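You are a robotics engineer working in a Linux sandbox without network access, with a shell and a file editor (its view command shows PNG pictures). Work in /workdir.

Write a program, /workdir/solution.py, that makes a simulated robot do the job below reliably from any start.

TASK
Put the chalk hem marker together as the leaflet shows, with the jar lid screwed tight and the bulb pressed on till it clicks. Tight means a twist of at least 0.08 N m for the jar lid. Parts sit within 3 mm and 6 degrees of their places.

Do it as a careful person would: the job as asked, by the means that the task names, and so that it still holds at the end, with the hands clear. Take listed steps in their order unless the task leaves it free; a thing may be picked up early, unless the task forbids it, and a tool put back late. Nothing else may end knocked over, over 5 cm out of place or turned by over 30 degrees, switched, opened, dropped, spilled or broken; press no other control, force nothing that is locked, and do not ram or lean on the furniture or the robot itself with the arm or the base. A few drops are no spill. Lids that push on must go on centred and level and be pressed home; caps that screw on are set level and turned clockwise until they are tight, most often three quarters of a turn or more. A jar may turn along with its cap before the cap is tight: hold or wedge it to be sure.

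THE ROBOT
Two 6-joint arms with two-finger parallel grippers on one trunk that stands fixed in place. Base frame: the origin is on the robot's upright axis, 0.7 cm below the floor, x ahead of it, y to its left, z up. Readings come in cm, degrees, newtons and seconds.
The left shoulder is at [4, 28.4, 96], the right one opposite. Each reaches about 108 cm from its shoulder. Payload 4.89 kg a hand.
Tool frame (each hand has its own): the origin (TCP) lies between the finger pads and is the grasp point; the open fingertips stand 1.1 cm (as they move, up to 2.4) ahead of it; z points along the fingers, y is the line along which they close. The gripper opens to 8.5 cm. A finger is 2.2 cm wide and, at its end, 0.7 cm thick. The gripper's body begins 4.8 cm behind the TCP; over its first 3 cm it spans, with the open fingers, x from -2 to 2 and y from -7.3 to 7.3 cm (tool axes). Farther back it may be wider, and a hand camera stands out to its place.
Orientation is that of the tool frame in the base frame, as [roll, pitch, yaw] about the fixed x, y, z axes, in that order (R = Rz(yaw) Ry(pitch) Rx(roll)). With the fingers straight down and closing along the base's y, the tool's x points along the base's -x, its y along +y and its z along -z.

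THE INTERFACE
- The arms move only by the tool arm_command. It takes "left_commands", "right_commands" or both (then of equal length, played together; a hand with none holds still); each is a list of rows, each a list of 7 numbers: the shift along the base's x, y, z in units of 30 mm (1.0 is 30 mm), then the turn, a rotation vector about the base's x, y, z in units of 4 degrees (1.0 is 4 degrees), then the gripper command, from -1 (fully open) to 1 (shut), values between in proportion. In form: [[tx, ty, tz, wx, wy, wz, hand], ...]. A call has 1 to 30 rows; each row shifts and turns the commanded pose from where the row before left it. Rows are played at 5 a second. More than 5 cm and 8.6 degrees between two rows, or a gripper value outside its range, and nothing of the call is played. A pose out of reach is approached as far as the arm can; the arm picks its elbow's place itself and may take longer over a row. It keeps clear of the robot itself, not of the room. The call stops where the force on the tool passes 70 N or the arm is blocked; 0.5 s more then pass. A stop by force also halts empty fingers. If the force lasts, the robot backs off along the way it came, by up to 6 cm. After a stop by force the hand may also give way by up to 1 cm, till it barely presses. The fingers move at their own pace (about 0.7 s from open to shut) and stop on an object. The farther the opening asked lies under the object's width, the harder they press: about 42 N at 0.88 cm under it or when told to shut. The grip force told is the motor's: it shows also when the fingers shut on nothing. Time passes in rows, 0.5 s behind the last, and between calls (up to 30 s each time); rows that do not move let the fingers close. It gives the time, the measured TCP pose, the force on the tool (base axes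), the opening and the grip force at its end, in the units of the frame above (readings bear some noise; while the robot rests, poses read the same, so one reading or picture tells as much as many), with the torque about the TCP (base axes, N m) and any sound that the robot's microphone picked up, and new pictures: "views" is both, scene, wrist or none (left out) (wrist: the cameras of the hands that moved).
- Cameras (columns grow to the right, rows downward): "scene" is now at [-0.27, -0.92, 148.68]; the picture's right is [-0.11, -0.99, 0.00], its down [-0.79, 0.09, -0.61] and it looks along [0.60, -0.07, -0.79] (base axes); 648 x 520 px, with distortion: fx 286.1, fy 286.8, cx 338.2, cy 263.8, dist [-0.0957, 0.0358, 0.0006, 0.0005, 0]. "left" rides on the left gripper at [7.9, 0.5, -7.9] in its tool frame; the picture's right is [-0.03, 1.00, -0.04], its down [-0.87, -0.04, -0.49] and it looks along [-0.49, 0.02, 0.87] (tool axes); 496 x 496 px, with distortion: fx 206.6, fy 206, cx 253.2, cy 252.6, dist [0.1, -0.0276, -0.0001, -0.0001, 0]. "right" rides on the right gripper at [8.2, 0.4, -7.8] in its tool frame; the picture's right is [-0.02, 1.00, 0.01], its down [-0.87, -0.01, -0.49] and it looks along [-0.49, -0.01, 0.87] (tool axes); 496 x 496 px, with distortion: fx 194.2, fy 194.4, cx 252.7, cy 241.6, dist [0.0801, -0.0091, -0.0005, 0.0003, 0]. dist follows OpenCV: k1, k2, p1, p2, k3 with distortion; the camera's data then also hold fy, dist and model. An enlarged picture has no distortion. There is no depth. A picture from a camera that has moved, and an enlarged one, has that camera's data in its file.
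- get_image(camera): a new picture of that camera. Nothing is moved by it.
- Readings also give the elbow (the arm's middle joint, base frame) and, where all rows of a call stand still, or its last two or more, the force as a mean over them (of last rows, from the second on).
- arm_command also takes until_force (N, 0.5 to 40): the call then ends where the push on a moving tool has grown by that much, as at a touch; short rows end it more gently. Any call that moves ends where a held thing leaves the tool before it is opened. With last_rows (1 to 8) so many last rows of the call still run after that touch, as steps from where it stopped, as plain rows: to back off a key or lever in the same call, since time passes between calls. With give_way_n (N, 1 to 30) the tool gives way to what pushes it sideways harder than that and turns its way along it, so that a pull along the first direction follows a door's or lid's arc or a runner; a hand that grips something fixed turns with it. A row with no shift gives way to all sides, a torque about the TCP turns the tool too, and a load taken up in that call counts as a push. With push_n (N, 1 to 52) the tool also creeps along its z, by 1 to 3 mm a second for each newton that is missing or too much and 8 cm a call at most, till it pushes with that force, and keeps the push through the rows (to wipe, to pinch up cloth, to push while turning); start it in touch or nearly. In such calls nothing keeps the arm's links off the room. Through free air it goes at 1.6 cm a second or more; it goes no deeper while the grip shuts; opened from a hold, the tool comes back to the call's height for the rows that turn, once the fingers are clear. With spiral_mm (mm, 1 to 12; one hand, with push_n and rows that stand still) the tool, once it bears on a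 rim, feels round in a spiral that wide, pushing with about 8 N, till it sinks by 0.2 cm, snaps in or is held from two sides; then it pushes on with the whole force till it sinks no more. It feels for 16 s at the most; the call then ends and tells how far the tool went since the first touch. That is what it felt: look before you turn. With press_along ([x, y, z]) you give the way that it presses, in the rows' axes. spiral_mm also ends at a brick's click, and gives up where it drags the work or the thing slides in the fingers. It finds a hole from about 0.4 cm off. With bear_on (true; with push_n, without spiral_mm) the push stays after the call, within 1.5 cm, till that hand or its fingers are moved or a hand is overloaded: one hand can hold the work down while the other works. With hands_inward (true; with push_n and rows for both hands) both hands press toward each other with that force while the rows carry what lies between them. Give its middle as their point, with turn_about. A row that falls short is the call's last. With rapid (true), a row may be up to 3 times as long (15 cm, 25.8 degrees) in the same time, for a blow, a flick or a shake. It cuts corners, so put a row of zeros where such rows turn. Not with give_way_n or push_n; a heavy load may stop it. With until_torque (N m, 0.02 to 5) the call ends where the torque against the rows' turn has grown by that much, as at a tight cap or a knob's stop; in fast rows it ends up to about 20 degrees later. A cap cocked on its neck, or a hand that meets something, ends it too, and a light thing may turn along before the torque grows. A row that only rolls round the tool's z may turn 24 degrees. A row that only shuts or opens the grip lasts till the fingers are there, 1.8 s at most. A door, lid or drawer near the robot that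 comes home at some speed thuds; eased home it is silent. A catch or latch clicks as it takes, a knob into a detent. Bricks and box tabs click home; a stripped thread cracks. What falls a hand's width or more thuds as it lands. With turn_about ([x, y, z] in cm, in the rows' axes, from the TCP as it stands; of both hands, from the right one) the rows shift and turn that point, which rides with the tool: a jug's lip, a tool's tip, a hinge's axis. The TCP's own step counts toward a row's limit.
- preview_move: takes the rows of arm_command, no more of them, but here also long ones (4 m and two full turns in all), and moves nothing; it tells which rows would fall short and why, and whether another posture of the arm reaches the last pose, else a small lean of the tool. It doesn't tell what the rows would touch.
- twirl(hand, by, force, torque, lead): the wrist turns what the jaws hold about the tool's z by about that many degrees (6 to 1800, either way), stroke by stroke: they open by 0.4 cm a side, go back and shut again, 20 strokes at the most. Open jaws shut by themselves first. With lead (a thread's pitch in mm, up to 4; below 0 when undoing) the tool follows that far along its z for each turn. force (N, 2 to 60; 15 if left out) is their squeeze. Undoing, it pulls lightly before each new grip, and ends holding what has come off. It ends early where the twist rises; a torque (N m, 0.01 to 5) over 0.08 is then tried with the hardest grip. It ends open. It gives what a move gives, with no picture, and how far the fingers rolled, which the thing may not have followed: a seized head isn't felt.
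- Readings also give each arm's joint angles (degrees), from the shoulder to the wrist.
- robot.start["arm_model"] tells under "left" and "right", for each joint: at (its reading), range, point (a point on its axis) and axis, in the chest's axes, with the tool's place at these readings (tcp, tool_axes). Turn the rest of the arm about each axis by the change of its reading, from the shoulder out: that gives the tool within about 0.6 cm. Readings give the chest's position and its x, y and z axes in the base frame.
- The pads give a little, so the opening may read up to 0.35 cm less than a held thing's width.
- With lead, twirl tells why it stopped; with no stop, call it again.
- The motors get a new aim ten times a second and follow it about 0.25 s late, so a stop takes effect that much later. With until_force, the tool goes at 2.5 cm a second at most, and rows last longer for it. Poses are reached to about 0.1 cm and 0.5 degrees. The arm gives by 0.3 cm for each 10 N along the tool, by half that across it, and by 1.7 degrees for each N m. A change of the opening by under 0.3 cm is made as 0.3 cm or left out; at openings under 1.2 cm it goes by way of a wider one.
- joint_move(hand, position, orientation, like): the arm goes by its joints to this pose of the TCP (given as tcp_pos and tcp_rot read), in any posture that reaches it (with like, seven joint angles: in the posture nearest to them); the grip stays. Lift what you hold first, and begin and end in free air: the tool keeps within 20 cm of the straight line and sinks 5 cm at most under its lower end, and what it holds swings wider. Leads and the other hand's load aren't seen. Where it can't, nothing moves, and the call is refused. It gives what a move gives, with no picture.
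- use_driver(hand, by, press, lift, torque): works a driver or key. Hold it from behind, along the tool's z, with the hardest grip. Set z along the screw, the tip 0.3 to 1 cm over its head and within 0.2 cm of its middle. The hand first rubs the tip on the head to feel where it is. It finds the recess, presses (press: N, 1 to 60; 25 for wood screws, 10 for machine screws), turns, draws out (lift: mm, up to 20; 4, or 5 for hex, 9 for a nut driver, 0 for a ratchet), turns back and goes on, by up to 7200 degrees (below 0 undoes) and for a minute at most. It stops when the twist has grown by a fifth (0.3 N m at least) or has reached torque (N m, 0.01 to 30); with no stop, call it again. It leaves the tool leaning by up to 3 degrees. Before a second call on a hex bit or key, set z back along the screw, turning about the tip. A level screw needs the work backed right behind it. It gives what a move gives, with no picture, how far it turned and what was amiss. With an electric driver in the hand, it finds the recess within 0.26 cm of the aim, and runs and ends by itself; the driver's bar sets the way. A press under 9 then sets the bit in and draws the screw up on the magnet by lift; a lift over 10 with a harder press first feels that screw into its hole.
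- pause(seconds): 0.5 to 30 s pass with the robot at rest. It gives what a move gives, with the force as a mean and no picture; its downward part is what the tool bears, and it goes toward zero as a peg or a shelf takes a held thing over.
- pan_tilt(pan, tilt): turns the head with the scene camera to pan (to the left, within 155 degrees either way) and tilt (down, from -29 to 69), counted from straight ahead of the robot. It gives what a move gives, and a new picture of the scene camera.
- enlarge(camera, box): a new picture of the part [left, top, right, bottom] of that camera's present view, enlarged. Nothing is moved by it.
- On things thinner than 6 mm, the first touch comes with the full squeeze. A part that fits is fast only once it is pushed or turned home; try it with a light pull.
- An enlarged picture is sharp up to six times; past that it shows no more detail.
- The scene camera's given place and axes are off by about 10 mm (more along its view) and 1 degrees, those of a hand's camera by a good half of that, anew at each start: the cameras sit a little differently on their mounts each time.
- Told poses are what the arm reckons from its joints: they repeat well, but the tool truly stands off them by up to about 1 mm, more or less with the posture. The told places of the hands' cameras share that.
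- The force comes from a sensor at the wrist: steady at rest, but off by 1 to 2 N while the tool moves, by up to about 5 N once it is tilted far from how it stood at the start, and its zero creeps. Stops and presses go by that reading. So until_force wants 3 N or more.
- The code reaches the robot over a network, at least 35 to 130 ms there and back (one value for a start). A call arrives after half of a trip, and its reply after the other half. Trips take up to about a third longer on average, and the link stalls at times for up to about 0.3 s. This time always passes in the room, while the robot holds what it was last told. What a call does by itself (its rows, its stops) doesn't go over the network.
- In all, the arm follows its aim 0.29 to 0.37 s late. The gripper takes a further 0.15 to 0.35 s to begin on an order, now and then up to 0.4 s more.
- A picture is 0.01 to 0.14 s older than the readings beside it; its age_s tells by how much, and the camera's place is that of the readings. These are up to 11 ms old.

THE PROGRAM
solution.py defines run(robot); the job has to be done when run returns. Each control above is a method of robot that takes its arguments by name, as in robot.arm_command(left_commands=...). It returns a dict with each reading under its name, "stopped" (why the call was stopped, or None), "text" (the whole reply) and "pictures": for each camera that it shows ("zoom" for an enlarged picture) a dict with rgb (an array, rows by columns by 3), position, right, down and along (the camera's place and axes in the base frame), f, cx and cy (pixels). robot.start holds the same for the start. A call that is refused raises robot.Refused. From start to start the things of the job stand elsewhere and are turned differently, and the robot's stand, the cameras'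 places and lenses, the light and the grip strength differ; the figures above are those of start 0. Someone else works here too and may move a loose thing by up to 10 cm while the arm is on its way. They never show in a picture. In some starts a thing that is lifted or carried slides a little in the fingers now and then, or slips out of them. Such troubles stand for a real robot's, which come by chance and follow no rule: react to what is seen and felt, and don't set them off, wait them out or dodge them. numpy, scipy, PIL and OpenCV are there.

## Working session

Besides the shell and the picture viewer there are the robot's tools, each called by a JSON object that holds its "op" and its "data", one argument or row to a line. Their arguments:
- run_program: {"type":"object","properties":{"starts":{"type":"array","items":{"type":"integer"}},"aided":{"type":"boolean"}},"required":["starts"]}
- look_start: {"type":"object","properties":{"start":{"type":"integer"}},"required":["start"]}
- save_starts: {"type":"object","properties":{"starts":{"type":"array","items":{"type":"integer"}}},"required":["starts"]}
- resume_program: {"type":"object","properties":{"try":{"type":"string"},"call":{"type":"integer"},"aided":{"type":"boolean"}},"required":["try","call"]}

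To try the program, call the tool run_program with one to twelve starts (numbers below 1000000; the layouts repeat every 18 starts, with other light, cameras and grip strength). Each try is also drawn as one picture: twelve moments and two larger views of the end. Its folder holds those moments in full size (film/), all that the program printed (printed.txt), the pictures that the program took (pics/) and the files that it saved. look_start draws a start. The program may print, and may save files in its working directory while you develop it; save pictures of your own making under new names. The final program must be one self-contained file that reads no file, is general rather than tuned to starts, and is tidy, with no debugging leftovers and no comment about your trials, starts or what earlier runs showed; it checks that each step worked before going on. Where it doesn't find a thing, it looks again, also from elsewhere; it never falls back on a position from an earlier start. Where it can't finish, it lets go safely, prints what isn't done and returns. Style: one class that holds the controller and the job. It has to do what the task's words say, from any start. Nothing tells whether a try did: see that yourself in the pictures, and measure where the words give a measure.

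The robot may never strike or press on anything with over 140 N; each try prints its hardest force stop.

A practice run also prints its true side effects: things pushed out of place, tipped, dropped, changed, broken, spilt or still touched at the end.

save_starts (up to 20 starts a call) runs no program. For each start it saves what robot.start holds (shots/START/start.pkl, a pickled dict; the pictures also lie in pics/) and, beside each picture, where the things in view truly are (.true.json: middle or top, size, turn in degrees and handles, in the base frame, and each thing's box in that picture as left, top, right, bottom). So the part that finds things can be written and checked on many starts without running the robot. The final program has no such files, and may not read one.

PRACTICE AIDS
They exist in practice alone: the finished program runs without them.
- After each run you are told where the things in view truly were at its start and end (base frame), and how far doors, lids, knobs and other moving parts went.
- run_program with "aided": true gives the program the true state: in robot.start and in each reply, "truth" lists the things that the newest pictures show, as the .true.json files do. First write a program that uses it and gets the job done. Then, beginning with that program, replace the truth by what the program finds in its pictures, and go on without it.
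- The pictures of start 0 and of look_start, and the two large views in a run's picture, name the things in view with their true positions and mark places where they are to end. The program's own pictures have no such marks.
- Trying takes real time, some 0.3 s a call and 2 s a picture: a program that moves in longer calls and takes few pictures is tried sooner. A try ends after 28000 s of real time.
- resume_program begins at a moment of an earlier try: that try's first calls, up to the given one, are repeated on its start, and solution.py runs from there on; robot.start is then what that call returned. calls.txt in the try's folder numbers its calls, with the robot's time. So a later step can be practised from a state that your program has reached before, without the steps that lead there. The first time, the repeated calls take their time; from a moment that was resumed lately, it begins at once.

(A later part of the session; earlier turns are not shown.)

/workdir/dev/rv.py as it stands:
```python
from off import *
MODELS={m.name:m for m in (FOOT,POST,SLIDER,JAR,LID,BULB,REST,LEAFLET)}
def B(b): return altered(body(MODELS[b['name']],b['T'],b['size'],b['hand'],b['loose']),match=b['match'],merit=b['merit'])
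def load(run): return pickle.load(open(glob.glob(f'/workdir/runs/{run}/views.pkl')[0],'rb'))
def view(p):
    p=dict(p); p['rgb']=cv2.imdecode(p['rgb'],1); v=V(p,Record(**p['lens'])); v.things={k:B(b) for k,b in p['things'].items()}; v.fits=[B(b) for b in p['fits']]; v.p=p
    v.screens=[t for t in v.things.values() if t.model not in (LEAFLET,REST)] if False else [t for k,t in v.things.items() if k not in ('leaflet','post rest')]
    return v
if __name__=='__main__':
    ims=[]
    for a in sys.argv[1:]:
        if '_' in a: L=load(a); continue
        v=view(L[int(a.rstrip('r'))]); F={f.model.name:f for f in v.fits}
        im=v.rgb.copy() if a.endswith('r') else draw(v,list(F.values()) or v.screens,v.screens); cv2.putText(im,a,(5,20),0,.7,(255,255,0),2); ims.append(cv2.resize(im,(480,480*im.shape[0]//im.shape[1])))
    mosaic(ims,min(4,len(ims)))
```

{"op": "resume_program", "data": {
  "try": "011_start19",
  "call": 255,
  "aided": true
}}

```text
start 19: the program ran to its end; ended at 575 s after 13 calls; force stops 0; side effects: the hand isn't clear of hem bulb; picture: runs/013_start19/film.png
truly, at the start (base frame, cm): hem marker foot middle [54.8, 19.6, 76.4], turned -157.0 degrees; ruled post middle [40.5, 32.8, 76.0], turned -56.0 degrees; nozzle slider middle [69.2, 10.5, 75.2], turned 171.0 degrees; chalk jar middle [62.1, 2.9, 76.3], turned -100.0 degrees; jar lid middle [77.7, 0.4, 75.0], turned -146.0 degrees; puffer bulb middle [39.3, 13.2, 75.7], turned 19.0 degrees; post rest middle [43.0, 31.9, 74.6], turned -46.0 degrees; black crepe swatch middle [76.1, -13.9, 75.5], turned -69.0 degrees; leaflet middle [78.1, 38.1, 87.5], turned -43.0 degrees; grey wool swatch middle [80.8, -21.1, 75.5], turned -69.0 degrees; card rest middle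 [86.3, -14.6, 74.6], turned -69.0 degrees; green satin swatch middle [89.2, -9.0, 75.5], turned -69.0 degrees; red satin swatch middle [93.9, -16.1, 75.5], turned -69.0 degrees
truly, at the end (base frame, cm): hem marker foot middle [54.8, 19.6, 76.4], turned -157.0 degrees; ruled post middle [57.6, 20.8, 84.8], turned -157.0 degrees; nozzle slider middle [53.5, 19.1, 89.4], turned -157.0 degrees; chalk jar middle [51.9, 18.4, 90.8], turned -68.0 degrees; jar lid middle [51.8, 18.4, 93.5], turned -77.0 degrees; puffer bulb middle [51.7, 18.4, 96.6], turned -94.0 degrees; post rest middle [43.0, 31.9, 74.6], turned -46.0 degrees; leaflet middle [78.1, 38.1, 87.5], turned -43.0 degrees
start 555.3 [51.96, 17.61, 97.62] [176.7, -47.1, 116.0] [-11.6, -4.8, 33.3] 4.0 None ["right joints allow a turn about the tool's z of: [70.0, -270.0]", 'heard: snap']
[0, 0, 0] {} 556.6 [51.96, 17.61, 97.62] [176.7, -47.1, 116.0] [-11.4, -4.5, 33.2] 4.0 None ["right joints allow a turn about the tool's z of: [70.0, -270.0]"]
[0, 0, 0] {} 557.9 [51.95, 17.62, 97.62] [176.7, -47.2, 116.0] [-11.4, -4.5, 33.1] 4.0 None ["right joints allow a turn about the tool's z of: [70.0, -270.0]"]
[0, 0, 0.1] {} 559.0 [51.91, 17.61, 97.62] [176.5, -47.1, 115.9] [-11.4, -3.9, 30.0] 4.0 None ["right joints allow a turn about the tool's z of: [70.0, -270.0]"]
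[0, 0, 0.1] {} 560.2 [51.93, 17.61, 97.63] [176.5, -47.1, 115.9] [-11.1, -3.6, 28.8] 4.0 None ["right joints allow a turn about the tool's z of: [70.0, -270.0]"]
[0, 0, 0.1] {} 561.3 [51.95, 17.6, 97.65] [176.6, -47.0, 115.8] [-10.4, -3.5, 26.6] 4.0 None ["right joints allow a turn about the tool's z of: [70.0, -270.0]"]
[0, 0, 0] {'push_n': 30, 'press_along': [0, 0, -1]} 563.6 [51.9, 17.63, 97.6] [176.4, -47.1, 116.0] [-11.9, -4.0, 30.6] 4.0 None ["right joints allow a turn about the tool's z of: [70.0, -270.0]"]
[0, 0, 0.3] {} 564.7 [51.94, 17.67, 97.64] [176.6, -47.2, 116.0] [-9.5, -3.7, 24.8] 4.0 None ["right joints allow a turn about the tool's z of: [70.0, -270.0]"]
[0, 0, 0] {'push_n': 30, 'press_along': [0, 0, -1]} 567.0 [51.91, 17.62, 97.6] [176.6, -47.1, 115.8] [-11.1, -3.7, 30.0] 4.0 None ["right joints allow a turn about the tool's z of: [70.0, -270.0]"]
[0, 0, 0] {'push_n': 2, 'press_along': [0, 0, -1]} 569.4 [52.08, 17.69, 97.97] [177.3, -46.4, 115.0] [-3.6, -0.2, 2.3] 4.0 None ["right joints allow a turn about the tool's z of: [70.0, -270.0]"]
[0, 0, 0] {} 571.1 [52.13, 17.68, 98.0] [177.0, -46.3, 115.3] [-2.6, 0.0, 1.6] 5.75 None ["right joints allow a turn about the tool's z of: [70.0, -270.0]"]
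[0, 0, 0.5] {} 572.2 [52.14, 17.68, 98.49] [176.9, -46.3, 115.3] [-2.4, -0.2, 1.3] 5.75 None ["right joints allow a turn about the tool's z of: [70.0, -270.0]"]
[0, 0, 0.5] {} 573.3 [52.13, 17.69, 98.98] [177.0, -46.3, 115.3] [-2.1, -0.2, 1.5] 5.75 None ["right joints allow a turn about the tool's z of: [70.0, -270.0]"]
[0, 0, 3] {} 574.7 [52.06, 17.68, 101.96] [177.0, -46.3, 115.3] [-2.3, 0.1, 1.2] 5.75 None ["right joints allow a turn about the tool's z of: [70.0, -270.0]"]
```

```bash
cd /workdir && grep -v "  note" runs/011_start108/log.txt | cut -c1-200 | awk '/take post/{f=1} f' | head -n 75
```

```text
  40.2 #33 take post cpu 31
  40.2 #33   plan left direct cost 9.37 6.22 2.15 tcp [ 0.   -1.66 10.52] x [ 0.   -0.71 -0.71] lean 50 45 open 3.30 0.2s
  78.4 #40 calibrated left 2 [ 0.2   0.34  0.84  0.33 -0.01 -0.4 ]
  78.4 #41   track v26 post merit 2.32 match 0.93 [42.46 12.18 76.47] up [ 0.01  1.   -0.09] err [-0.04  0.08 -0.03] tilt 95.3/96 yaw 161.3/-19.0
  78.4 #41   identify v26 post merit 2.30 match 0.93 [42.46 12.15 76.49] up [ 0.01  1.   -0.08] err [-0.04  0.05 -0.01] tilt 94.7/96 yaw 161.3/-19.0
  78.4 #41   plan left direct cost 8.30 5.74 2.56 tcp [ 0.    1.28 10.13] x [ 0.    0.71 -0.71] lean 50 45 open 3.30 0.2s
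  83.3 #44   track v27 post merit 2.13 match 0.88 [42.49 12.15 76.57] up [-0.    1.   -0.09] err [-0.01  0.05  0.07] tilt 95.0/96 yaw 161.3/-19.0
  83.3 #44   plan left direct cost 8.06 3.56 2.50 tcp [ 0.   -1.95 10.8 ] x [ 0.   -0.71 -0.71] lean 50 45 open 3.30 0.2s
  87.9 #46     arm_command {'until_force': 6}   [42.97 13.74 78.25] F [-1.4, -0.1, -0.1] M [0.03, -0.17, 0.12] w 3.36   
  92.8 #49 line_up post  cpu 34
 103.1 #52   track v28 post merit 1.48 match 0.84 [-0.21 -0.09  2.26] up [-0.    0.71 -0.7 ] err [-0.1   0.08  0.11] tilt 0.6/1 yaw 173.6/172.0
 103.1 #52   track v28 foot merit 1.78 match 0.83 [77.51 -5.66 77.09] up [-0. -0.  1.] err [-0.09  0.04 -0.01] tilt 0.3/0 yaw -6.2/-7.0
 105.1 #54   track v29 post merit 1.51 match 0.83 [-0.64 -0.05  2.61] up [-0.01  0.75 -0.66] err [-0.15 -0.47  0.18] tilt 2.9/1 yaw 173.5/172.0
 106.4 #56   track v30 post merit 1.53 match 0.88 [-0.55 -0.06  2.51] up [-0.01  0.74 -0.67] err [-0.13 -0.26  0.2 ] tilt 1.4/3 yaw 174.0/173.0
 106.4 #56 sink post  cpu 35
 110.4 #58     arm_command {'until_force': 5}   [74.78 -3.05 89.8 ] F [-1.4, -1.2, 0.2] M [0.23, -0.19, 0.11] w 1.68 above 3.32 aside 0.05  
 111.7 #59     arm_command {'until_force': 5}  the row's line, as far along as the tool got  [74.77 -3.12 89.62] F [-0.6, -1.2, -0.2] M [0.07, -0.08, 0.03] w 1.68 above 3.13 aside 0.04  
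 113.1 #60     arm_command {'until_force': 5}  the row's line, as far along as the tool got  [74.78 -3.11 89.58] F [-1.0, -1.1, -0.2] M [0.14, -0.12, 0.11] w 1.68 above 3.10 aside 0.03  
 115.3 #61     arm_command {'push_n': 10}   [74.8  -3.09 89.35] F [-1.7, -1.5, 8.8] M [-0.04, -0.1, 0.31] w 1.68 above 2.87 aside 0.05  
 116.8 #62     arm_command {'until_force': 5}  the row's line, as far along as the tool got  [74.79 -3.18 88.9 ] F [-1.3, -2.3, -0.8] M [-0.08, -0.16, 0.1] w 1.68 above 2.41 aside 0.09  
 118.2 #63     arm_command {'until_force': 5}  the row's line, as far along as the tool got  [74.79 -3.14 88.84] F [-1.4, -1.2, 0.2] M [0.08, -0.18, 0.12] w 1.68 above 2.36 aside 0.07  
 120.4 #64     arm_command {'push_n': 10}   [74.78 -3.2  88.62] F [-2.4, -3.8, 9.4] M [0.07, -0.08, 0.16] w 1.68 above 2.13 aside 0.08  
 121.5 #65     arm_command {'until_force': 5}  the row's line, as far along as the tool got  [74.77 -3.21 88.58] F [-1.2, -1.5, -0.1] M [0.09, -0.15, 0.1] w 1.68 above 2.10 aside 0.12  
 122.9 #66     arm_command {'until_force': 5}  the row's line, as far along as the tool got  [74.76 -3.21 88.57] F [-0.6, -1.8, 0.5] M [0.07, -0.19, 0.08] w 1.68 above 2.09 aside 0.12  
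 125.1 #67     arm_command {'push_n': 10}   [74.75 -3.19 88.53] F [-1.9, -4.1, 8.0] M [0.03, -0.13, 0.08] w 1.68 above 2.05 aside 0.14  
 125.1 #67 regrip post  cpu 35
 130.4 #70     arm_command {'until_force': 5}  the row's line, as far along as the tool got  [74.73 -3.12 87.5 ] F [-1.0, -1.6, 0.5] M [0.01, -0.18, 0.12] w 1.68 above 1.00 aside 0.03  
 131.8 #71     arm_command {'until_force': 5}  the row's line, as far along as the tool got  [74.75 -3.09 87.49] F [-1.0, -1.1, 0.4] M [0.09, -0.15, 0.09] w 1.68 above 1.00 aside 0.03  
 134.0 #72     arm_command {'push_n': 10}   [74.84 -3.06 87.46] F [-3.5, -0.7, 9.7] M [-0.13, -0.06, 0.09] w 1.68 above 0.99 aside 0.04  
 135.4 #73     arm_command {'until_force': 5}  the row's line, as far along as the tool got  [74.81 -3.13 87.47] F [-1.8, -0.7, 0.6] M [0.15, -0.15, 0.12] w 1.68 above 0.97 aside 0.04  
 137.7 #74     arm_command {'push_n': 10}   [74.83 -3.08 87.46] F [-3.4, -1.1, 9.9] M [-0.14, -0.05, 0.09] w 1.68 above 0.98 aside 0.05  
 137.7 #74 regrip post  cpu 35
 142.5 #77     arm_command {'until_force': 5}  the row's line, as far along as the tool got  [74.83 -3.1  87.47] F [-1.6, -1.2, 0.5] M [0.11, -0.23, 0.16] w 1.68 above 0.97 aside 0.09  
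 144.8 #78     arm_command {'push_n': 10}   [74.86 -3.05 87.46] F [-4.0, 0.1, 10.2] M [-0.02, -0.05, 0.09] w 1.68 above 0.98 aside 0.08  
 144.8 #78 regrip post  cpu 35
 150.7 #81 line_up post  cpu 35
 152.1 #83   track v31 post merit 1.48 match 0.78 [ 0.06 -0.06  3.4 ] up [-0.01  0.74 -0.67] err [-0.1  -0.18 -0.06] tilt 0.1/0 yaw 173.6/174.0
 152.1 #83   track v31 foot merit 1.83 match 0.92 [77.5  -5.69 77.1 ] up [-0. -0.  1.] err [-0.1   0.01 -0.  ] tilt 0.3/0 yaw -6.3/-7.0
 154.1 #85   track v32 post merit 1.55 match 0.81 [-0.31 -0.05  3.67] up [-0.01  0.79 -0.61] err [-0.12 -0.58  0.07] tilt 3.9/1 yaw 173.6/174.0
 155.4 #87   track v33 post merit 1.53 match 0.83 [-0.25 -0.06  3.53] up [-0.01  0.78 -0.63] err [-0.17 -0.49  0.12] tilt 1.1/4 yaw 173.6/173.0
 155.4 #87 sink post  cpu 36
 159.2 #89     arm_command {'until_force': 5}   [74.84 -2.43 90.49] F [-1.3, -0.4, -0.7] M [0.16, -0.19, 0.13] w 1.68 above 3.27 aside 0.06  
 160.5 #90     arm_command {'until_force': 5}  the row's line, as far along as the tool got  [74.84 -2.44 90.06] F [-1.0, -2.0, -2.6] M [0.15, -0.21, 0.19] w 1.68 above 2.84 aside 0.04  
 162.0 #91     arm_command {'until_force': 5}  the row's line, as far along as the tool got  [74.86 -2.43 90.07] F [-1.7, -1.6, -0.3] M [0.12, -0.2, 0.22] w 1.68 above 2.85 aside 0.03  
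 164.2 #92     arm_command {'push_n': 10}   [74.87 -2.45 89.97] F [-2.9, -1.8, 9.8] M [0.03, -0.03, 0.13] w 1.68 above 2.78 aside 0.09  
 165.5 #93     arm_command {'until_force': 5}  the row's line, as far along as the tool got  [74.83 -2.52 89.9 ] F [-1.7, -2.4, -0.3] M [-0.03, -0.16, 0.18] w 1.68 above 2.71 aside 0.17  
 166.9 #94     arm_command {'until_force': 5}  the row's line, as far along as the tool got  [74.82 -2.5  89.9 ] F [-1.6, -2.1, 0.7] M [0.14, -0.16, 0.16] w 1.68 above 2.70 aside 0.11  
 169.1 #95     arm_command {'push_n': 10}   [74.81 -2.5  89.87] F [-2.2, -4.3, 9.9] M [-0.07, -0.1, 0.13] w 1.68 above 2.67 aside 0.11  
 169.1 #95 regrip post  cpu 36
 173.8 #98     arm_command {'until_force': 5} l; the commanded pose is now the measured one  [74.83 -2.39 88.7 ] F [-1.0, -1.3, -0.5] M [0.16, -0.13, 0.09] w 0.00 above 1.49 aside 0.02  
 173.8 #98 TROUBLE RuntimeError: the post slipped out of the fingers
 173.8 #98 let_go   cpu 36
 185.3 #102 review post cpu 36
 185.3 #103   track v34 foot merit 1.90 match 0.89 [77.62 -5.71 77.09] up [-0.02 -0.01  1.  ] err [ 0.02 -0.01 -0.01] tilt 1.3/0 yaw -6.7/-7.0
 185.3 #103   track v34 post merit 1.82 match 0.95 [74.22 -5.31 85.62] up [-0.02  0.01  1.  ] err [-0.38 -0.01  0.52] tilt 1.2/0 yaw 173.9/173.0
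 185.3 #103   track v34 slider merit 1.88 match 0.68 [ 67.96 -18.38  75.89] up [-0.01 -0.    1.  ] err [ 0.36 -0.08 -0.11] tilt 0.4/0 yaw -67.1/-67.0
 185.3 #103   track v34 jar merit 1.94 match 0.85 [60.29 -9.44 76.23] up [-0.02  0.01  1.  ] err [ 0.89 -0.14 -0.77] tilt 1.6/0 yaw 15.2/-166.0
 185.3 #103   track v34 lid merit 1.97 match 0.88 [52.25 -0.81 74.96] up [0.02 0.02 1.  ] err [ 0.95 -0.01 -0.94] tilt 1.9/0 yaw -8.5/-57.0
 185.3 #103   track v34 bulb merit 2.07 match 0.91 [ 84.26 -26.43  75.79] up [ 0.97 -0.02  0.25] err [ 0.86 -0.33 -0.71] tilt 75.2/76 yaw -64.7/-70.0
 185.3 #103 take post cpu 38
 185.3 #103   plan right direct cost 4.22 2.11 2.11 tcp [ 0.    1.28 10.13] x [ 0.    0.71 -0.71] lean 45 45 open 3.30 0.4s
 194.8 #106   track v35 post merit 1.63 match 0.74 [74.64 -5.44 84.84] up [0.   0.01 1.  ] err [ 0.04 -0.14 -0.26] tilt 0.3/0 yaw 172.2/173.0
 194.8 #106   plan right direct cost 3.39 1.69 1.69 tcp [ 0.    1.28 10.13] x [ 0.    0.71 -0.71] lean 45 45 open 3.30 0.4s
 198.1 #109   track v36 post merit 1.87 match 0.87 [74.63 -5.33 85.09] up [0.   0.01 1.  ] err [ 0.03 -0.03 -0.01] tilt 0.4/0 yaw 170.0/173.0
 198.1 #109   plan right direct cost 3.27 1.63 1.63 tcp [ 0.    1.28 10.13] x [ 0.    0.71 -0.71] lean 45 45 open 3.30 0.4s
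 202.9 #111     arm_command {'until_force': 6}   [74.42 -6.78 85.93] F [-0.6, -0.5, 0.0] M [0.04, -0.08, -0.04] w 3.28   
 205.8 #113 sink post  cpu 39
 207.2 #114     arm_command {'until_force': 5}  the row's line, as far along as the tool got  [74.37 -6.74 85.92] F [-0.1, -0.3, 0.7] M [-0.01, -0.01, 0.01] w 1.68 above -0.08 aside 0.23  
 209.4 #115     arm_command {'push_n': 10}   [74.4  -6.81 85.91] F [-1.7, -1.4, 10.7] M [0.18, 0.04, 0.04] w 1.68 above -0.08 aside 0.21  
 209.4 #115 let_go   cpu 39
 215.2 #120 INSPECT post aside 0.17 above -0.00 deg 1.32
 215.2 #120 review slider cpu 39
 221.5 #122   track v39 foot merit 1.93 match 0.93 [78.13 -5.76 76.67] up [-0.02 -0.    1.  ] err [ 0.53 -0.06 -0.43] tilt 1.2/0 yaw -6.7/-7.0
 221.5 #122   track v39 slider merit 1.88 match 0.68 [ 67.97 -18.38  75.88] up [-0.   -0.01  1.  ] err [ 0.37 -0.08 -0.12] tilt 0.5/0 yaw -67.0/-67.0
 221.5 #122   track v39 jar merit 1.96 match 0.87 [60.27 -9.43 76.25] up [-0.02  0.01  1.  ] err [ 0.87 -0.13 -0.75] tilt 1.6/0 yaw 14.6/-166.0
```

```bash
cd /workdir && cat dev/off.py | head -60; python dev/rv.py 011_start108 28 29 29r 30 31 32
```

```text
import sys,pickle,glob,time; sys.path[:0]=['/workdir/src','/workdir/dev']
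from b_vision import *; from show import mosaic
np.set_printoptions(precision=3,suppress=True,linewidth=170)
NAMES={'foot':'hem marker foot','post':'ruled post','slider':'nozzle slider','jar':'chalk jar','lid':'jar lid','bulb':'puffer bulb','post rest':'post rest','leaflet':'leaflet'}
def new_lens(): return Record(error=np.zeros(6),sureness=np.diag(np.array([.4,.4,.8,.5,.5,.5])**-2))
def V(p,lens):
    v=make_view(p,lens,p['tcps'],p['widths']); v.rgb=p['rgb']; return v
def draw(v,things,others=()):
    im=v.rgb.copy()
    for t in things:
        sc=[o for o in (*things,*others,*v.fingers) if o.model.name!=t.model.name]
        P,at,n=seen_edges(v,t,sc,t.model.radius/40)
        if len(at)==0: continue
        off,ok=nearest_edges(v,at,n,3); g=ok&(abs(off)<np.maximum(1,.04*v.f/P[:,2]))
        for p,k in zip(at,g): cv2.circle(im,tuple(int(x*16) for x in p),14,(0,255,0) if k else (255,0,255),-1,cv2.LINE_AA,4)
    return im
def from_truth(m,t,s,R=None):
    R=turn(Z,t['yaw'])@turn(X,-t['tilt']) if R is None else R
    return body(m,pose(t['centre']-R@m.middle*s,R),s)
```

View /tmp/a.png

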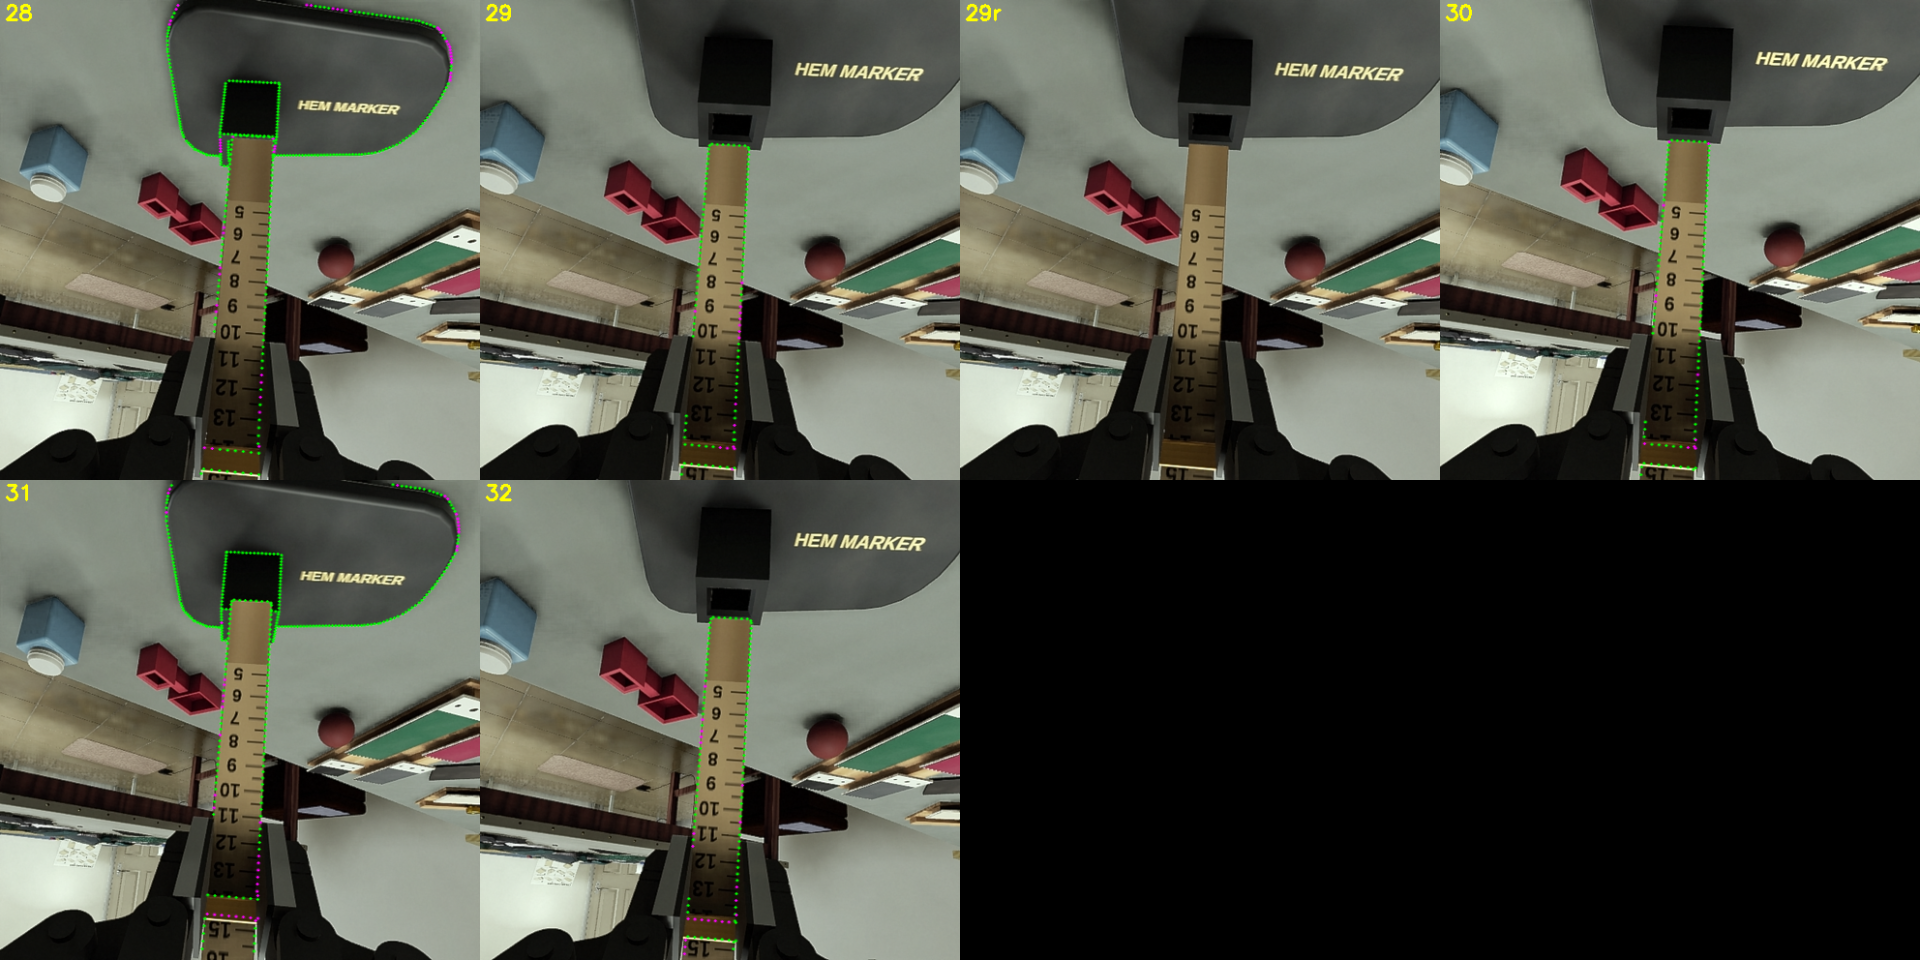

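```bash
cd /workdir && grep -v "  note" runs/011_start108/log.txt | cut -c1-200 | awk '/take slider/{f=1} f' | head -n 16; echo; grep -v "  note" runs/011_start111/log.txt | cut -c1-200 | head -n 42
```

```text
 221.5 #122 take slider cpu 40
 221.5 #122   plan right direct cost 2.60 1.04 1.56 tcp [0.   0.   2.91] x [ 1. -0.  0.] lean 1 0 open 3.71 0.2s
 229.4 #125   track v40 slider merit 2.21 match 0.93 [ 67.67 -18.36  76.05] up [ 0. -0.  1.] err [ 0.07 -0.06  0.05] tilt 0.3/0 yaw -67.0/-67.0
 229.4 #125   identify v40 slider merit 2.21 match 0.93 [ 67.67 -18.36  76.05] up [ 0. -0.  1.] err [ 0.07 -0.06  0.05] tilt 0.3/0 yaw -67.0/-67.0
 229.4 #125   plan right direct cost 2.43 0.44 1.99 tcp [0.   0.   2.91] x [ 1. -0.  0.] lean 0 0 open 3.71 0.2s
 237.0 #128   track v41 slider merit 2.31 match 0.97 [ 67.62 -18.3   76.05] up [ 0.01 -0.    1.  ] err [ 0.02 -0.    0.05] tilt 0.3/0 yaw -67.0/-67.0
 237.0 #128   plan right direct cost 2.41 0.40 2.01 tcp [0.   0.   2.91] x [ 1. -0.  0.] lean 0 0 open 3.71 0.2s
 241.7 #130     arm_command {'until_force': 6}   [ 66.03 -14.43  77.66] F [-0.3, -1.1, 0.1] M [0.15, -0.04, 0.04] w 3.68   
 246.6 #133 line_up slider  cpu 46
 255.4 #136   track v42 slider merit 2.18 match 0.96 [4.16 0.02 1.57] up [ 0.  0. -1.] err [-0.    0.    0.12] tilt 0.4/1 yaw 172.5/173.0
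 255.4 #136   track v42 post merit 0.30 match 0.26 [73.58 -3.04 85.18] up [-0.  0.  1.] err [-1.02  2.36  0.08] tilt 0.1/0 yaw 173.9/174.0
 257.4 #137 put_down   cpu 47
 270.7 #141     arm_command {'until_force': 4}  the row's line, as far along as the tool got  [ 66.02 -14.44  77.67] F [-0.2, -1.2, -0.2] M [0.17, -0.03, 0.04] w 2.09 above -13.63 aside 12.35  
 270.7 #141 let_go   cpu 47
 274.9 #143 TROUBLE RuntimeError: the post is not where it was
 274.9 #143 let_go   cpu 47

   0.0 #0 survey cpu 0
   8.1 #2 locate foot cpu 0
   8.1 #4   identify v1 foot merit 1.92 match 0.72 [ 66.73 -15.05  76.01] up [ 0.01 -0.02  1.  ] err [-0.77  0.55  0.31] tilt 1.2/0 yaw -174.4/-174.0
   8.1 #6   find_leaflet v3 leaflet merit 0.67 match 0.00 [ 96.89 -31.39  85.03] up [0.   0.91 0.42] 
  27.6 #14 calibrated right 2 [0.3  0.29 0.12 0.27 0.15 0.04]
  27.6 #15   track v7 foot merit 1.87 match 0.77 [ 67.47 -15.55  75.83] up [ 0.01 -0.02  1.  ] err [-0.03  0.05  0.13] tilt 1.1/0 yaw -173.9/-174.0
  32.6 #17   track v8 foot merit 1.96 match 0.84 [ 67.39 -15.41  75.72] up [ 0.01 -0.01  1.  ] err [-0.11  0.19  0.02] tilt 0.9/0 yaw -174.1/-174.0
  36.7 #19   track v9 foot merit 2.11 match 0.90 [ 67.59 -15.51  75.44] up [ 0.01 -0.01  1.  ] err [ 0.09  0.09 -0.26] tilt 0.7/0 yaw -174.1/-174.0
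  42.0 #22   find_leaflet v11 leaflet merit 0.66 match 0.00 [ 98.67 -31.35  84.53] up [0.   0.91 0.42] 
  42.0 #22 locate post cpu 10
  42.0 #24   identify v13 post merit 1.31 match 0.54 [ 74.58 -64.12  75.02] up [-0.08  1.   -0.01] err [ 12.28 -59.42  -0.48] tilt 90.5/90 yaw -55.8/-67.0
  42.0 #24 locate slider cpu 14
  42.0 #26   identify v15 slider merit 2.04 match 0.89 [ 58.09 -45.98  73.62] up [ 0. -0.  1.] err [ 0.99 -0.28 -0.98] tilt 0.2/0 yaw -91.9/-92.0
  42.0 #26 locate jar cpu 22
  42.0 #28   identify v17 jar merit 2.00 match 0.82 [ 77.26 -37.56  74.8 ] up [ 0.02 -0.02  1.  ] err [ 0.96 -0.06 -0.8 ] tilt 1.4/0 yaw 16.0/105.0
  42.0 #28 locate lid cpu 23
  42.0 #30   identify v19 lid merit 1.91 match 0.90 [ 52.96 -14.59  73.15] up [ 0.04 -0.01  1.  ] err [ 1.16 -0.19 -1.25] tilt 2.2/0 yaw -7.2/-179.0
  42.0 #30 locate bulb cpu 25
  42.0 #32   identify v21 bulb merit 2.23 match 0.97 [ 65.49 -29.11  74.03] up [ 0.97 -0.01  0.26] err [ 1.09 -0.21 -0.97] tilt 75.0/75 yaw 41.5/89.0
  42.0 #33 take post cpu 29
  42.0 #33   plan right direct cost 4.51 1.49 3.02 tcp [ 0.   -1.56  9.91] x [-0.    0.5   0.87] lean 31 60 open 3.33 0.2s
  73.2 #36   track v23 post merit 0.78 match 0.29 [ 73.41 -64.93  75.61] up [-0.08  1.    0.04] err [ 11.11 -60.23   0.11] tilt 87.5/90 yaw -55.2/-67.0
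  73.2 #36   identify v23 post merit 0.94 match 0.29 [ 76.66 -62.89  76.3 ] up [-0.01  1.   -0.04] err [ 14.36 -58.19   0.8 ] tilt 92.3/90 yaw 122.9/-67.0
  73.2 #36 TROUBLE RuntimeError: the post is not where it was
  73.2 #36 let_go   cpu 31
  85.9 #39 review post cpu 31
  85.9 #40   track v24 foot merit 2.05 match 0.89 [ 68.29 -15.61  74.81] up [0.01 0.   1.  ] err [ 0.79 -0.01 -0.89] tilt 0.5/0 yaw -173.9/-174.0
  85.9 #40   track v24 post merit 1.55 match 0.79 [ 74.49 -63.99  75.12] up [-0.13  0.99 -0.  ] err [ 12.19 -59.29  -0.38] tilt 90.2/90 yaw -56.2/-67.0
  85.9 #40   track v24 slider merit 1.95 match 0.80 [ 58.05 -45.96  73.7 ] up [-0.  0.  1.] err [ 0.95 -0.26 -0.9 ] tilt 0.2/0 yaw -91.7/-92.0
  85.9 #40   track v24 jar merit 1.93 match 0.77 [ 77.36 -37.61  74.75] up [ 0. -0.  1.] err [ 1.06 -0.11 -0.85] tilt 0.3/0 yaw 16.3/105.0
  85.9 #40   track v24 lid merit 1.88 match 0.88 [ 52.94 -14.6   73.05] up [ 0.03 -0.02  1.  ] err [ 1.14 -0.2  -1.35] tilt 2.3/0 yaw -4.6/-179.0
  85.9 #40   track v24 bulb merit 2.22 match 0.95 [ 65.29 -29.    74.12] up [ 0.96 -0.02  0.29] err [ 0.89 -0.1  -0.88] tilt 73.3/75 yaw 40.9/89.0
  85.9 #40 take post cpu 32
  85.9 #40   plan right direct cost 4.52 1.49 3.02 tcp [ 0.   -1.56  9.91] x [-0.    0.5   0.87] lean 31 60 open 3.33 0.2s
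  95.4 #43   track v25 post merit 0.76 match 0.27 [ 74.28 -64.45  74.41] up [-0.09  1.   -0.01] err [ 11.98 -59.75  -1.09] tilt 90.3/90 yaw -57.3/-67.0
  95.4 #43   identify v25 post merit 0.94 match 0.30 [ 76.55 -62.91  76.38] up [ 0.01  1.   -0.03] err [ 14.25 -58.21   0.88] tilt 91.9/90 yaw 123.0/-67.0
  95.4 #43 TROUBLE RuntimeError: the post is not where it was
  95.4 #43 let_go   cpu 34
 108.0 #46 review post cpu 34
 108.0 #47   track v26 foot merit 2.04 match 0.89 [ 68.28 -15.61  74.81] up [0.01 0.   1.  ] err [ 0.78 -0.01 -0.89] tilt 0.5/0 yaw -174.0/-174.0
 108.0 #47   track v26 post merit 1.56 match 0.80 [ 74.46 -63.97  75.14] up [-0.13  0.99 -0.  ] err [ 12.16 -59.27  -0.36] tilt 90.2/90 yaw -56.3/-67.0
 108.0 #47   track v26 slider merit 1.96 match 0.81 [ 58.04 -45.95  73.7 ] up [-0.  0.  1.] err [ 0.94 -0.25 -0.9 ] tilt 0.2/0 yaw -91.7/-92.0
```

```bash
cd /workdir && grep -v "  note" runs/011_start117/log.txt | cut -c1-200 | awk '/take post/{f=1} f' | head -n 42;  python dev/rv.py 011_start108 42 42r 011_start111 12r 13 23 10
```

```text
  39.8 #32 take post cpu 29
  39.8 #32   plan left direct cost 8.98 4.58 3.40 tcp [ 0.    2.04 10.41] x [ 0.    0.5  -0.87] lean 28 60 open 2.47 0.1s
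  69.7 #35   track v23 post merit 2.44 match 0.89 [53.85 10.07 74.75] up [-0.1   0.99  0.05] err [-0.15 -0.13  0.15] tilt 86.9/88 yaw 122.1/-58.0
  69.7 #35   identify v23 post merit 2.45 match 0.91 [53.83 10.12 74.72] up [-0.    1.    0.05] err [-0.17 -0.08  0.12] tilt 87.0/88 yaw 122.4/-58.0
  69.7 #35   plan left direct cost 8.62 4.52 3.10 tcp [ 0.    2.04 10.41] x [ 0.    0.5  -0.87] lean 27 60 open 2.47 0.1s
  74.4 #38   track v24 post merit 2.43 match 0.94 [53.94 10.12 74.63] up [-0.09  0.99  0.05] err [-0.06 -0.08  0.03] tilt 87.3/88 yaw 122.2/-58.0
  74.4 #38   plan left direct cost 8.56 4.53 3.03 tcp [ 0.    2.04 10.41] x [ 0.    0.5  -0.87] lean 28 60 open 2.47 0.1s
  79.2 #40     arm_command {'until_force': 6}   [54.24 10.69 76.73] F [0.1, 1.9, 2.5] M [-0.11, -0.07, 0.12] w 2.43   
  84.2 #43 line_up post  cpu 32
  94.0 #46   track v25 post merit 1.70 match 0.91 [-0.64  0.02  2.11] up [-0.   -0.88 -0.47] err [ 17.59 -15.13  17.28] tilt 1.8/88 yaw 113.5/-58.0
  94.0 #46   track v25 foot merit 1.93 match 0.92 [68.26  2.47 76.08] up [0.   0.01 1.  ] err [-0.14  0.07 -0.12] tilt 0.3/0 yaw 113.8/114.0
  95.8 #48   track v26 post merit 1.62 match 0.92 [-0.39  0.03  2.25] up [-0.   -0.87 -0.49] err [ 15.68 -10.64  14.6 ] tilt 1.3/88 yaw 114.1/-58.0
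  97.2 #50   track v27 post merit 1.58 match 0.91 [-0.42  0.03  2.24] up [-0.   -0.88 -0.48] err [ 15.55 -10.62  14.98] tilt 1.4/88 yaw 114.1/-58.0
  97.2 #50 sink post  cpu 33
 101.3 #52     arm_command {'until_force': 5}   [67.73 -1.32 88.51] F [-2.1, -0.3, -2.2] M [0.09, -0.33, -0.08] w 1.76 above 3.25 aside 0.06  
 104.2 #53     arm_command {'until_force': 5}  the row's line, as far along as the tool got  [67.65 -1.32 86.23] F [-1.5, -0.2, -2.0] M [0.04, -0.38, -0.15] w 1.76 above 0.98 aside 0.02  
 105.7 #54     arm_command {'until_force': 5}  the row's line, as far along as the tool got  [67.64 -1.34 86.2 ] F [-2.2, -0.2, -2.0] M [0.06, -0.32, -0.1] w 1.76 above 0.95 aside 0.02  
 108.0 #55     arm_command {'push_n': 10}   [67.65 -1.31 85.28] F [0.3, -1.0, 3.3] M [0.07, -0.46, -0.09] w 1.76 above 0.04 aside 0.09  
 108.0 #55 let_go   cpu 33
 113.9 #60 INSPECT post aside 0.32 above -0.07 deg 1.06
 113.9 #60 TROUBLE RuntimeError: the post does not sit right
 113.9 #60 let_go   cpu 33
 127.0 #64 review post cpu 33
 127.0 #65   track v30 foot merit 2.03 match 0.94 [68.94  2.25 75.43] up [-0.01 -0.    1.  ] err [ 0.54 -0.15 -0.77] tilt 0.5/0 yaw 113.8/114.0
 127.0 #65   track v30 post merit 1.93 match 0.83 [69.67 -0.57 84.13] up [-0.01 -0.01  1.  ] err [-0.03 -0.07 -0.47] tilt 0.8/0 yaw 113.9/-66.0
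 127.0 #65   track v30 slider merit 1.86 match 0.71 [100.11  -8.97  74.92] up [0.01 0.05 1.  ] err [ 0.51 -0.27 -0.08] tilt 3.2/0 yaw 83.5/82.0
 127.0 #65   track v30 jar merit 1.83 match 0.82 [ 64.87 -15.03  75.33] up [-0.   -0.01  1.  ] err [ 0.67 -0.23 -0.77] tilt 0.8/0 yaw 87.9/-93.0
 127.0 #65   track v30 lid merit 1.75 match 0.87 [80.42  5.51 75.13] up [-0.   -0.01  1.  ] err [-0.38 -0.19  0.23] tilt 0.6/0 yaw -3.8/-2.0
 127.0 #65   track v30 bulb merit 2.31 match 0.98 [ 86.71 -17.96  74.83] up [0.96 0.   0.28] err [ 0.81 -0.36 -0.67] tilt 73.5/76 yaw -89.2/-93.0
 127.0 #65 take post cpu 34
 127.0 #65   plan left direct cost 2.90 1.45 1.45 tcp [ 0.   0.9 10.8] x [ 0.    0.87 -0.5 ] lean 29 29 open 3.37 0.3s
 135.8 #68   track v31 post merit 1.99 match 0.93 [69.51 -0.51 84.57] up [0.   0.01 1.  ] err [-0.19 -0.01 -0.03] tilt 0.7/0 yaw 113.4/-66.0
 135.8 #68   plan left direct cost 1.84 0.92 0.92 tcp [ 0.   0.9 10.8] x [ 0.    0.87 -0.5 ] lean 29 29 open 3.37 0.3s
 139.2 #71   track v32 post merit 1.91 match 0.90 [69.66 -0.47 84.47] up [0.   0.01 1.  ] err [-0.04  0.03 -0.13] tilt 0.7/0 yaw 114.2/-66.0
 139.2 #71   plan left direct cost 1.77 0.89 0.89 tcp [ 0.   0.9 10.8] x [ 0.    0.87 -0.5 ] lean 29 29 open 3.37 0.3s
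 144.2 #73     arm_command {'until_force': 6}   [68.79 -0.86 85.52] F [-1.2, 0.1, -0.9] M [0.0, -0.21, -0.05] w 3.35   
 148.8 #76 TROUBLE RuntimeError: the fingers did not close on the post as they should
 148.8 #76 let_go   cpu 36
 158.6 #79 review post cpu 36
 158.6 #80   track v33 foot merit 2.00 match 0.91 [68.21  2.23 76.23] up [-0.01  0.    1.  ] err [-0.19 -0.17  0.03] tilt 0.6/0 yaw 113.7/114.0
 158.6 #80   track v33 post merit 2.01 match 0.87 [70.16 -0.54 83.73] up [-0.01 -0.    1.  ] err [ 0.46 -0.04 -0.87] tilt 0.6/0 yaw 114.1/-66.0
 158.6 #80   track v33 slider merit 1.86 match 0.71 [100.13  -8.98  74.91] up [0.01 0.05 1.  ] err [ 0.53 -0.28 -0.09] tilt 3.0/0 yaw 83.5/82.0
```

View /tmp/a.png

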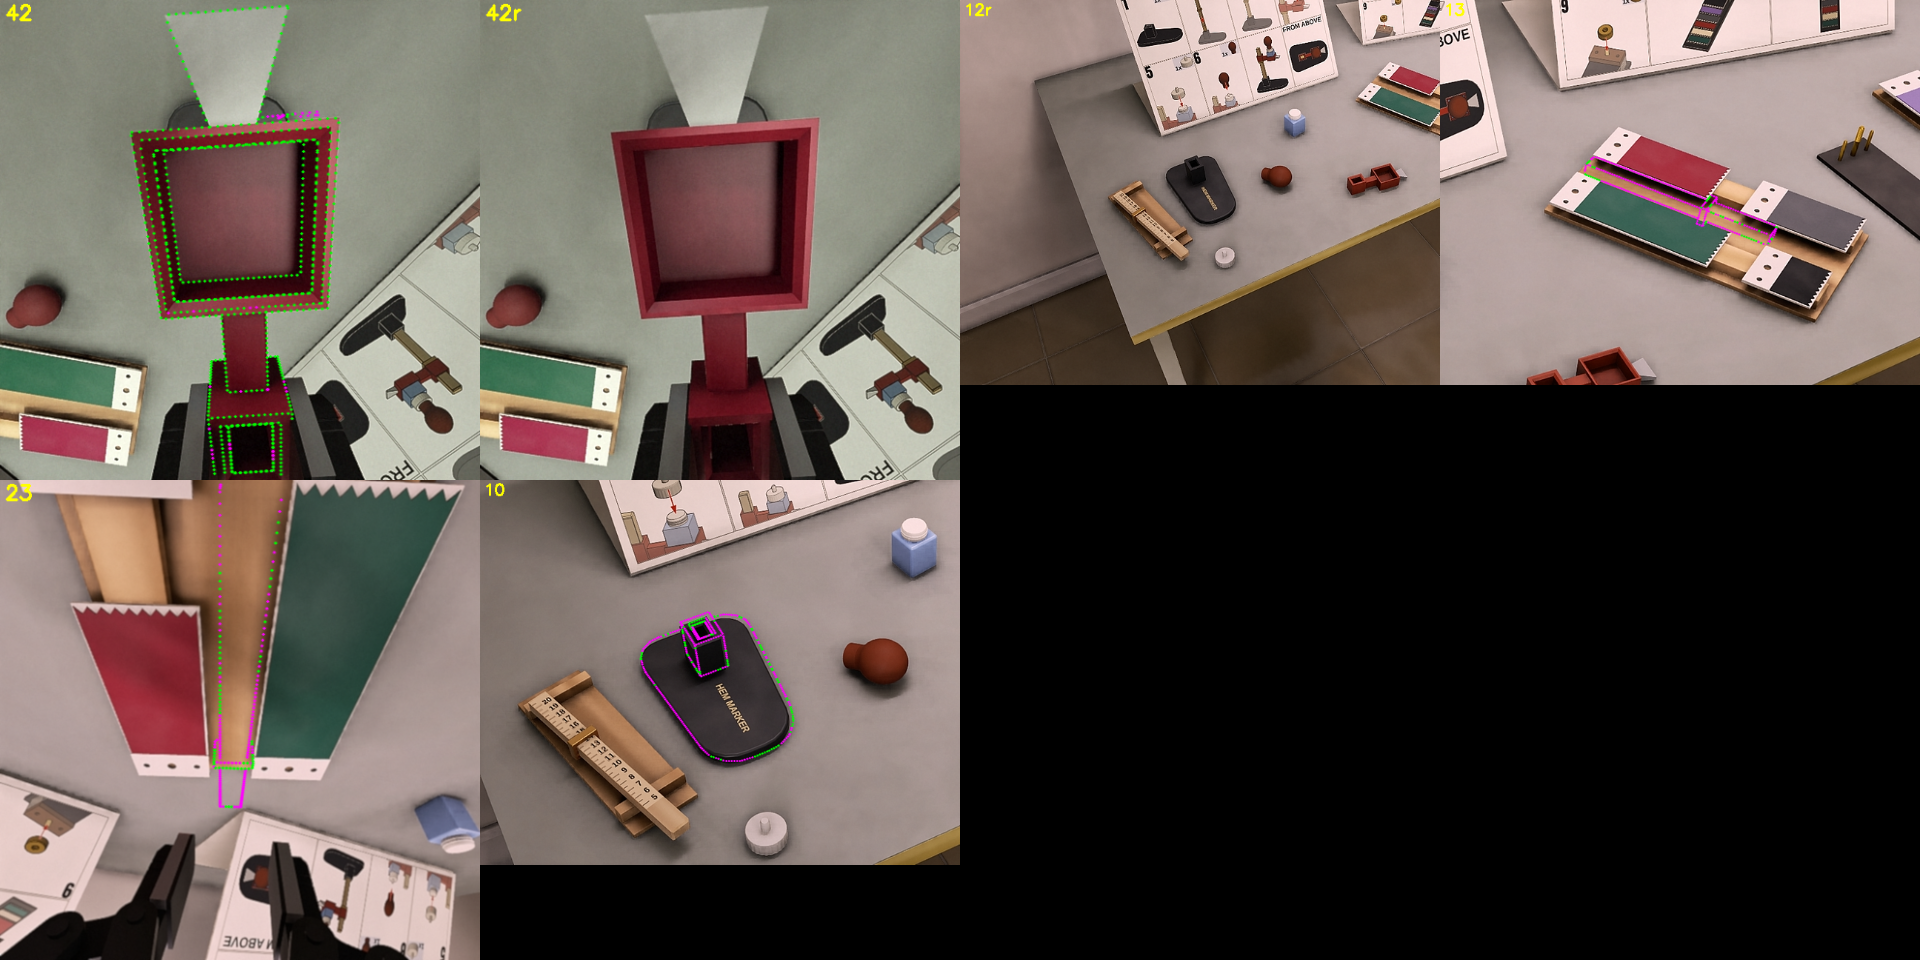

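```bash
cd /workdir && grep -v "  note" runs/011_start112/log.txt | cut -c1-200 | head -n 26; ls shots | tr '\n' ' '; ls shots/4 shots/4/pics; python - <<'EOF'
import json,glob
print(json.dumps(json.load(open(glob.glob('/workdir/shots/4/pics/*scene.true.json')[0])))[:2500])
EOF
python dev/rv.py 011_start112 11 12r 13
```

```text
   0.0 #0 survey cpu 0
   9.4 #2 locate foot cpu 0
   9.4 #4   identify v1 foot merit 1.99 match 0.72 [ 62.63 -34.96  77.15] up [0. 0. 1.] err [0.03 0.84 1.45] tilt 0.1/0 yaw 9.1/9.0
   9.4 #6   find_leaflet v3 leaflet merit 0.70 match 0.00 [ 87.84 -44.2   85.94] up [0.   0.91 0.42] 
  26.8 #12 calibrated right 2 [ 0.29 -0.81 -1.01  0.24 -0.32  0.24]
  26.8 #13   track v6 foot merit 2.07 match 0.92 [ 62.61 -35.78  75.68] up [0. 0. 1.] err [ 0.01  0.02 -0.02] tilt 0.1/0 yaw 9.1/9.0
  31.7 #15   track v7 foot merit 2.02 match 0.90 [ 62.56 -35.86  75.64] up [0. 0. 1.] err [-0.04 -0.06 -0.06] tilt 0.1/0 yaw 9.0/9.0
  40.6 #18   track v8 foot merit 2.13 match 0.91 [ 62.49 -35.78  75.85] up [-0.  0.  1.] err [-0.11  0.02  0.15] tilt 0.0/0 yaw 9.1/9.0
  45.9 #21   find_leaflet v10 leaflet merit 0.69 match 0.00 [ 87.62 -44.81  85.77] up [0.   0.91 0.42] 
  45.9 #21 locate post cpu 9
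  52.4 #24   identify v12 post merit 2.13 match 0.89 [ 63.38 -20.88  74.99] up [0.   1.   0.01] err [ 0.58 -0.08 -0.41] tilt 89.6/90 yaw 119.0/-61.0
  52.4 #24 locate slider cpu 13
  57.7 #27   identify v14 slider merit 1.99 match 0.82 [ 42.73 -69.58  74.72] up [-0.  0.  1.] err [0.03 0.02 0.22] tilt 0.2/0 yaw -68.8/-69.0
  57.7 #27 locate jar cpu 20
  63.5 #30   identify v16 jar merit 2.03 match 0.83 [ 48.95 -45.58  75.74] up [-0.   -0.01  1.  ] err [0.15 0.12 0.14] tilt 0.3/0 yaw 60.3/61.0
  63.5 #30 locate lid cpu 21
  63.5 #32   identify v18 lid merit 1.78 match 0.90 [ 60.63 -66.78  74.04] up [ 0.01 -0.01  1.  ] err [ 0.53 -0.18 -0.36] tilt 0.8/0 yaw -6.9/174.0
  63.5 #32 locate bulb cpu 23
  63.5 #34   identify v20 bulb merit 2.25 match 0.97 [ 60.02 -60.36  74.78] up [ 0.97 -0.01  0.25] err [ 0.42 -0.16 -0.22] tilt 75.7/76 yaw -122.1/-124.0
  63.5 #36   identify v22 post rest merit 1.36 match 0.66 [ 61.93 -21.58  74.65] up [ 0.01 -0.02 -1.  ] err [-1.57  0.32  0.65] tilt 178.6/0 yaw -155.2/-65.0
  63.5 #36 take post cpu 27
  63.5 #36   plan right direct cost 9.31 5.12 2.19 tcp [ 0.    1.95 10.96] x [ 0.    0.71 -0.71] lean 45 45 open 3.33 0.2s
  79.3 #39   track v23 post merit 1.62 match 0.94 [ 62.89 -21.    75.02] up [-0.15  0.99 -0.04] err [ 0.09 -0.2  -0.38] tilt 92.0/90 yaw 118.8/-61.0
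  79.3 #39   identify v23 post merit 1.62 match 0.94 [ 62.89 -21.    74.99] up [-0.15  0.99 -0.04] err [ 0.09 -0.2  -0.41] tilt 92.1/90 yaw 118.7/-61.0
  79.3 #39 TROUBLE RuntimeError: no hand can take the post where it lies
  79.3 #39 let_go   cpu 30
0 1 10 11 12 13 14 15 16 17 18 2 27 28 3 4 41 45 5 6 63 7 8 9 shots/4:
pics
start.pkl

shots/4/pics:
000_left.json
000_left.png
000_left.true.json
000_right.json
000_right.png
000_right.true.json
000_scene.json
000_scene.png
000_scene.true.json
{"time_s": 0.0, "things": [{"name": "hem marker foot", "centre": [62.6, -35.8, 75.7], "size": [15.9, 10.1, 5.0], "yaw": 9.0, "tilt": 0, "foot_top_z": [73.2, 78.2], "box": [246, 241, 300, 283]}, {"name": "ruled post", "centre": [62.8, -20.8, 75.4], "size": [2.5, 1.9, 19.2], "yaw": -61.0, "tilt": 90, "foot_top_z": [74.4, 76.3], "box": [191, 269, 255, 296]}, {"name": "nozzle slider", "centre": [42.7, -69.6, 74.5], "size": [11.4, 4.0, 2.7], "yaw": -69.0, "tilt": 0, "foot_top_z": [73.2, 75.9]}, {"name": "chalk jar", "centre": [48.8, -45.7, 75.6], "size": [3.2, 3.2, 4.8], "yaw": 61.0, "tilt": 0, "foot_top_z": [73.2, 78.0], "box": [321, 258, 335, 278]}, {"name": "jar lid", "centre": [60.1, -66.6, 74.4], "size": [3.3, 3.3, 2.4], "yaw": 174.0, "tilt": 0, "foot_top_z": [73.2, 75.6], "box": [352, 213, 362, 224]}, {"name": "puffer bulb", "centre": [59.6, -60.2, 75.0], "size": [4.0, 4.0, 5.8], "yaw": -124.0, "tilt": 76, "foot_top_z": [72.3, 77.7], "box": [333, 218, 353, 231]}, {"name": "black crepe swatch", "centre": [43.6, -83.1, 74.9], "size": [5.6, 6.5, 0.3], "yaw": -82.0, "tilt": 0, "foot_top_z": [74.7, 75.0]}, {"name": "green satin swatch", "centre": [57.9, -81.0, 74.9], "size": [5.6, 16.5, 0.3], "yaw": -82.0, "tilt": 0, "foot_top_z": [74.7, 75.0]}, {"name": "post rest", "centre": [63.5, -21.9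, 74.0], "size": [6.3, 18.8, 1.6], "yaw": -65.0, "tilt": 0, "foot_top_z": [73.2, 74.8], "box": [192, 263, 262, 303]}, {"name": "card rest", "centre": [53.8, -86.0, 73.9], "size": [13.5, 27.0, 1.5], "yaw": -82.0, "tilt": 0, "foot_top_z": [73.2, 74.7]}, {"name": "grey wool swatch", "centre": [46.8, -91.5, 74.9], "size": [5.6, 10.5, 0.3], "yaw": -82.0, "tilt": 0, "foot_top_z": [74.7, 75.0]}, {"name": "red satin swatch", "centre": [61.1, -89.3, 74.9], "size": [5.6, 12.5, 0.3], "yaw": -82.0, "tilt": 0, "foot_top_z": [74.7, 75.0]}]}
```

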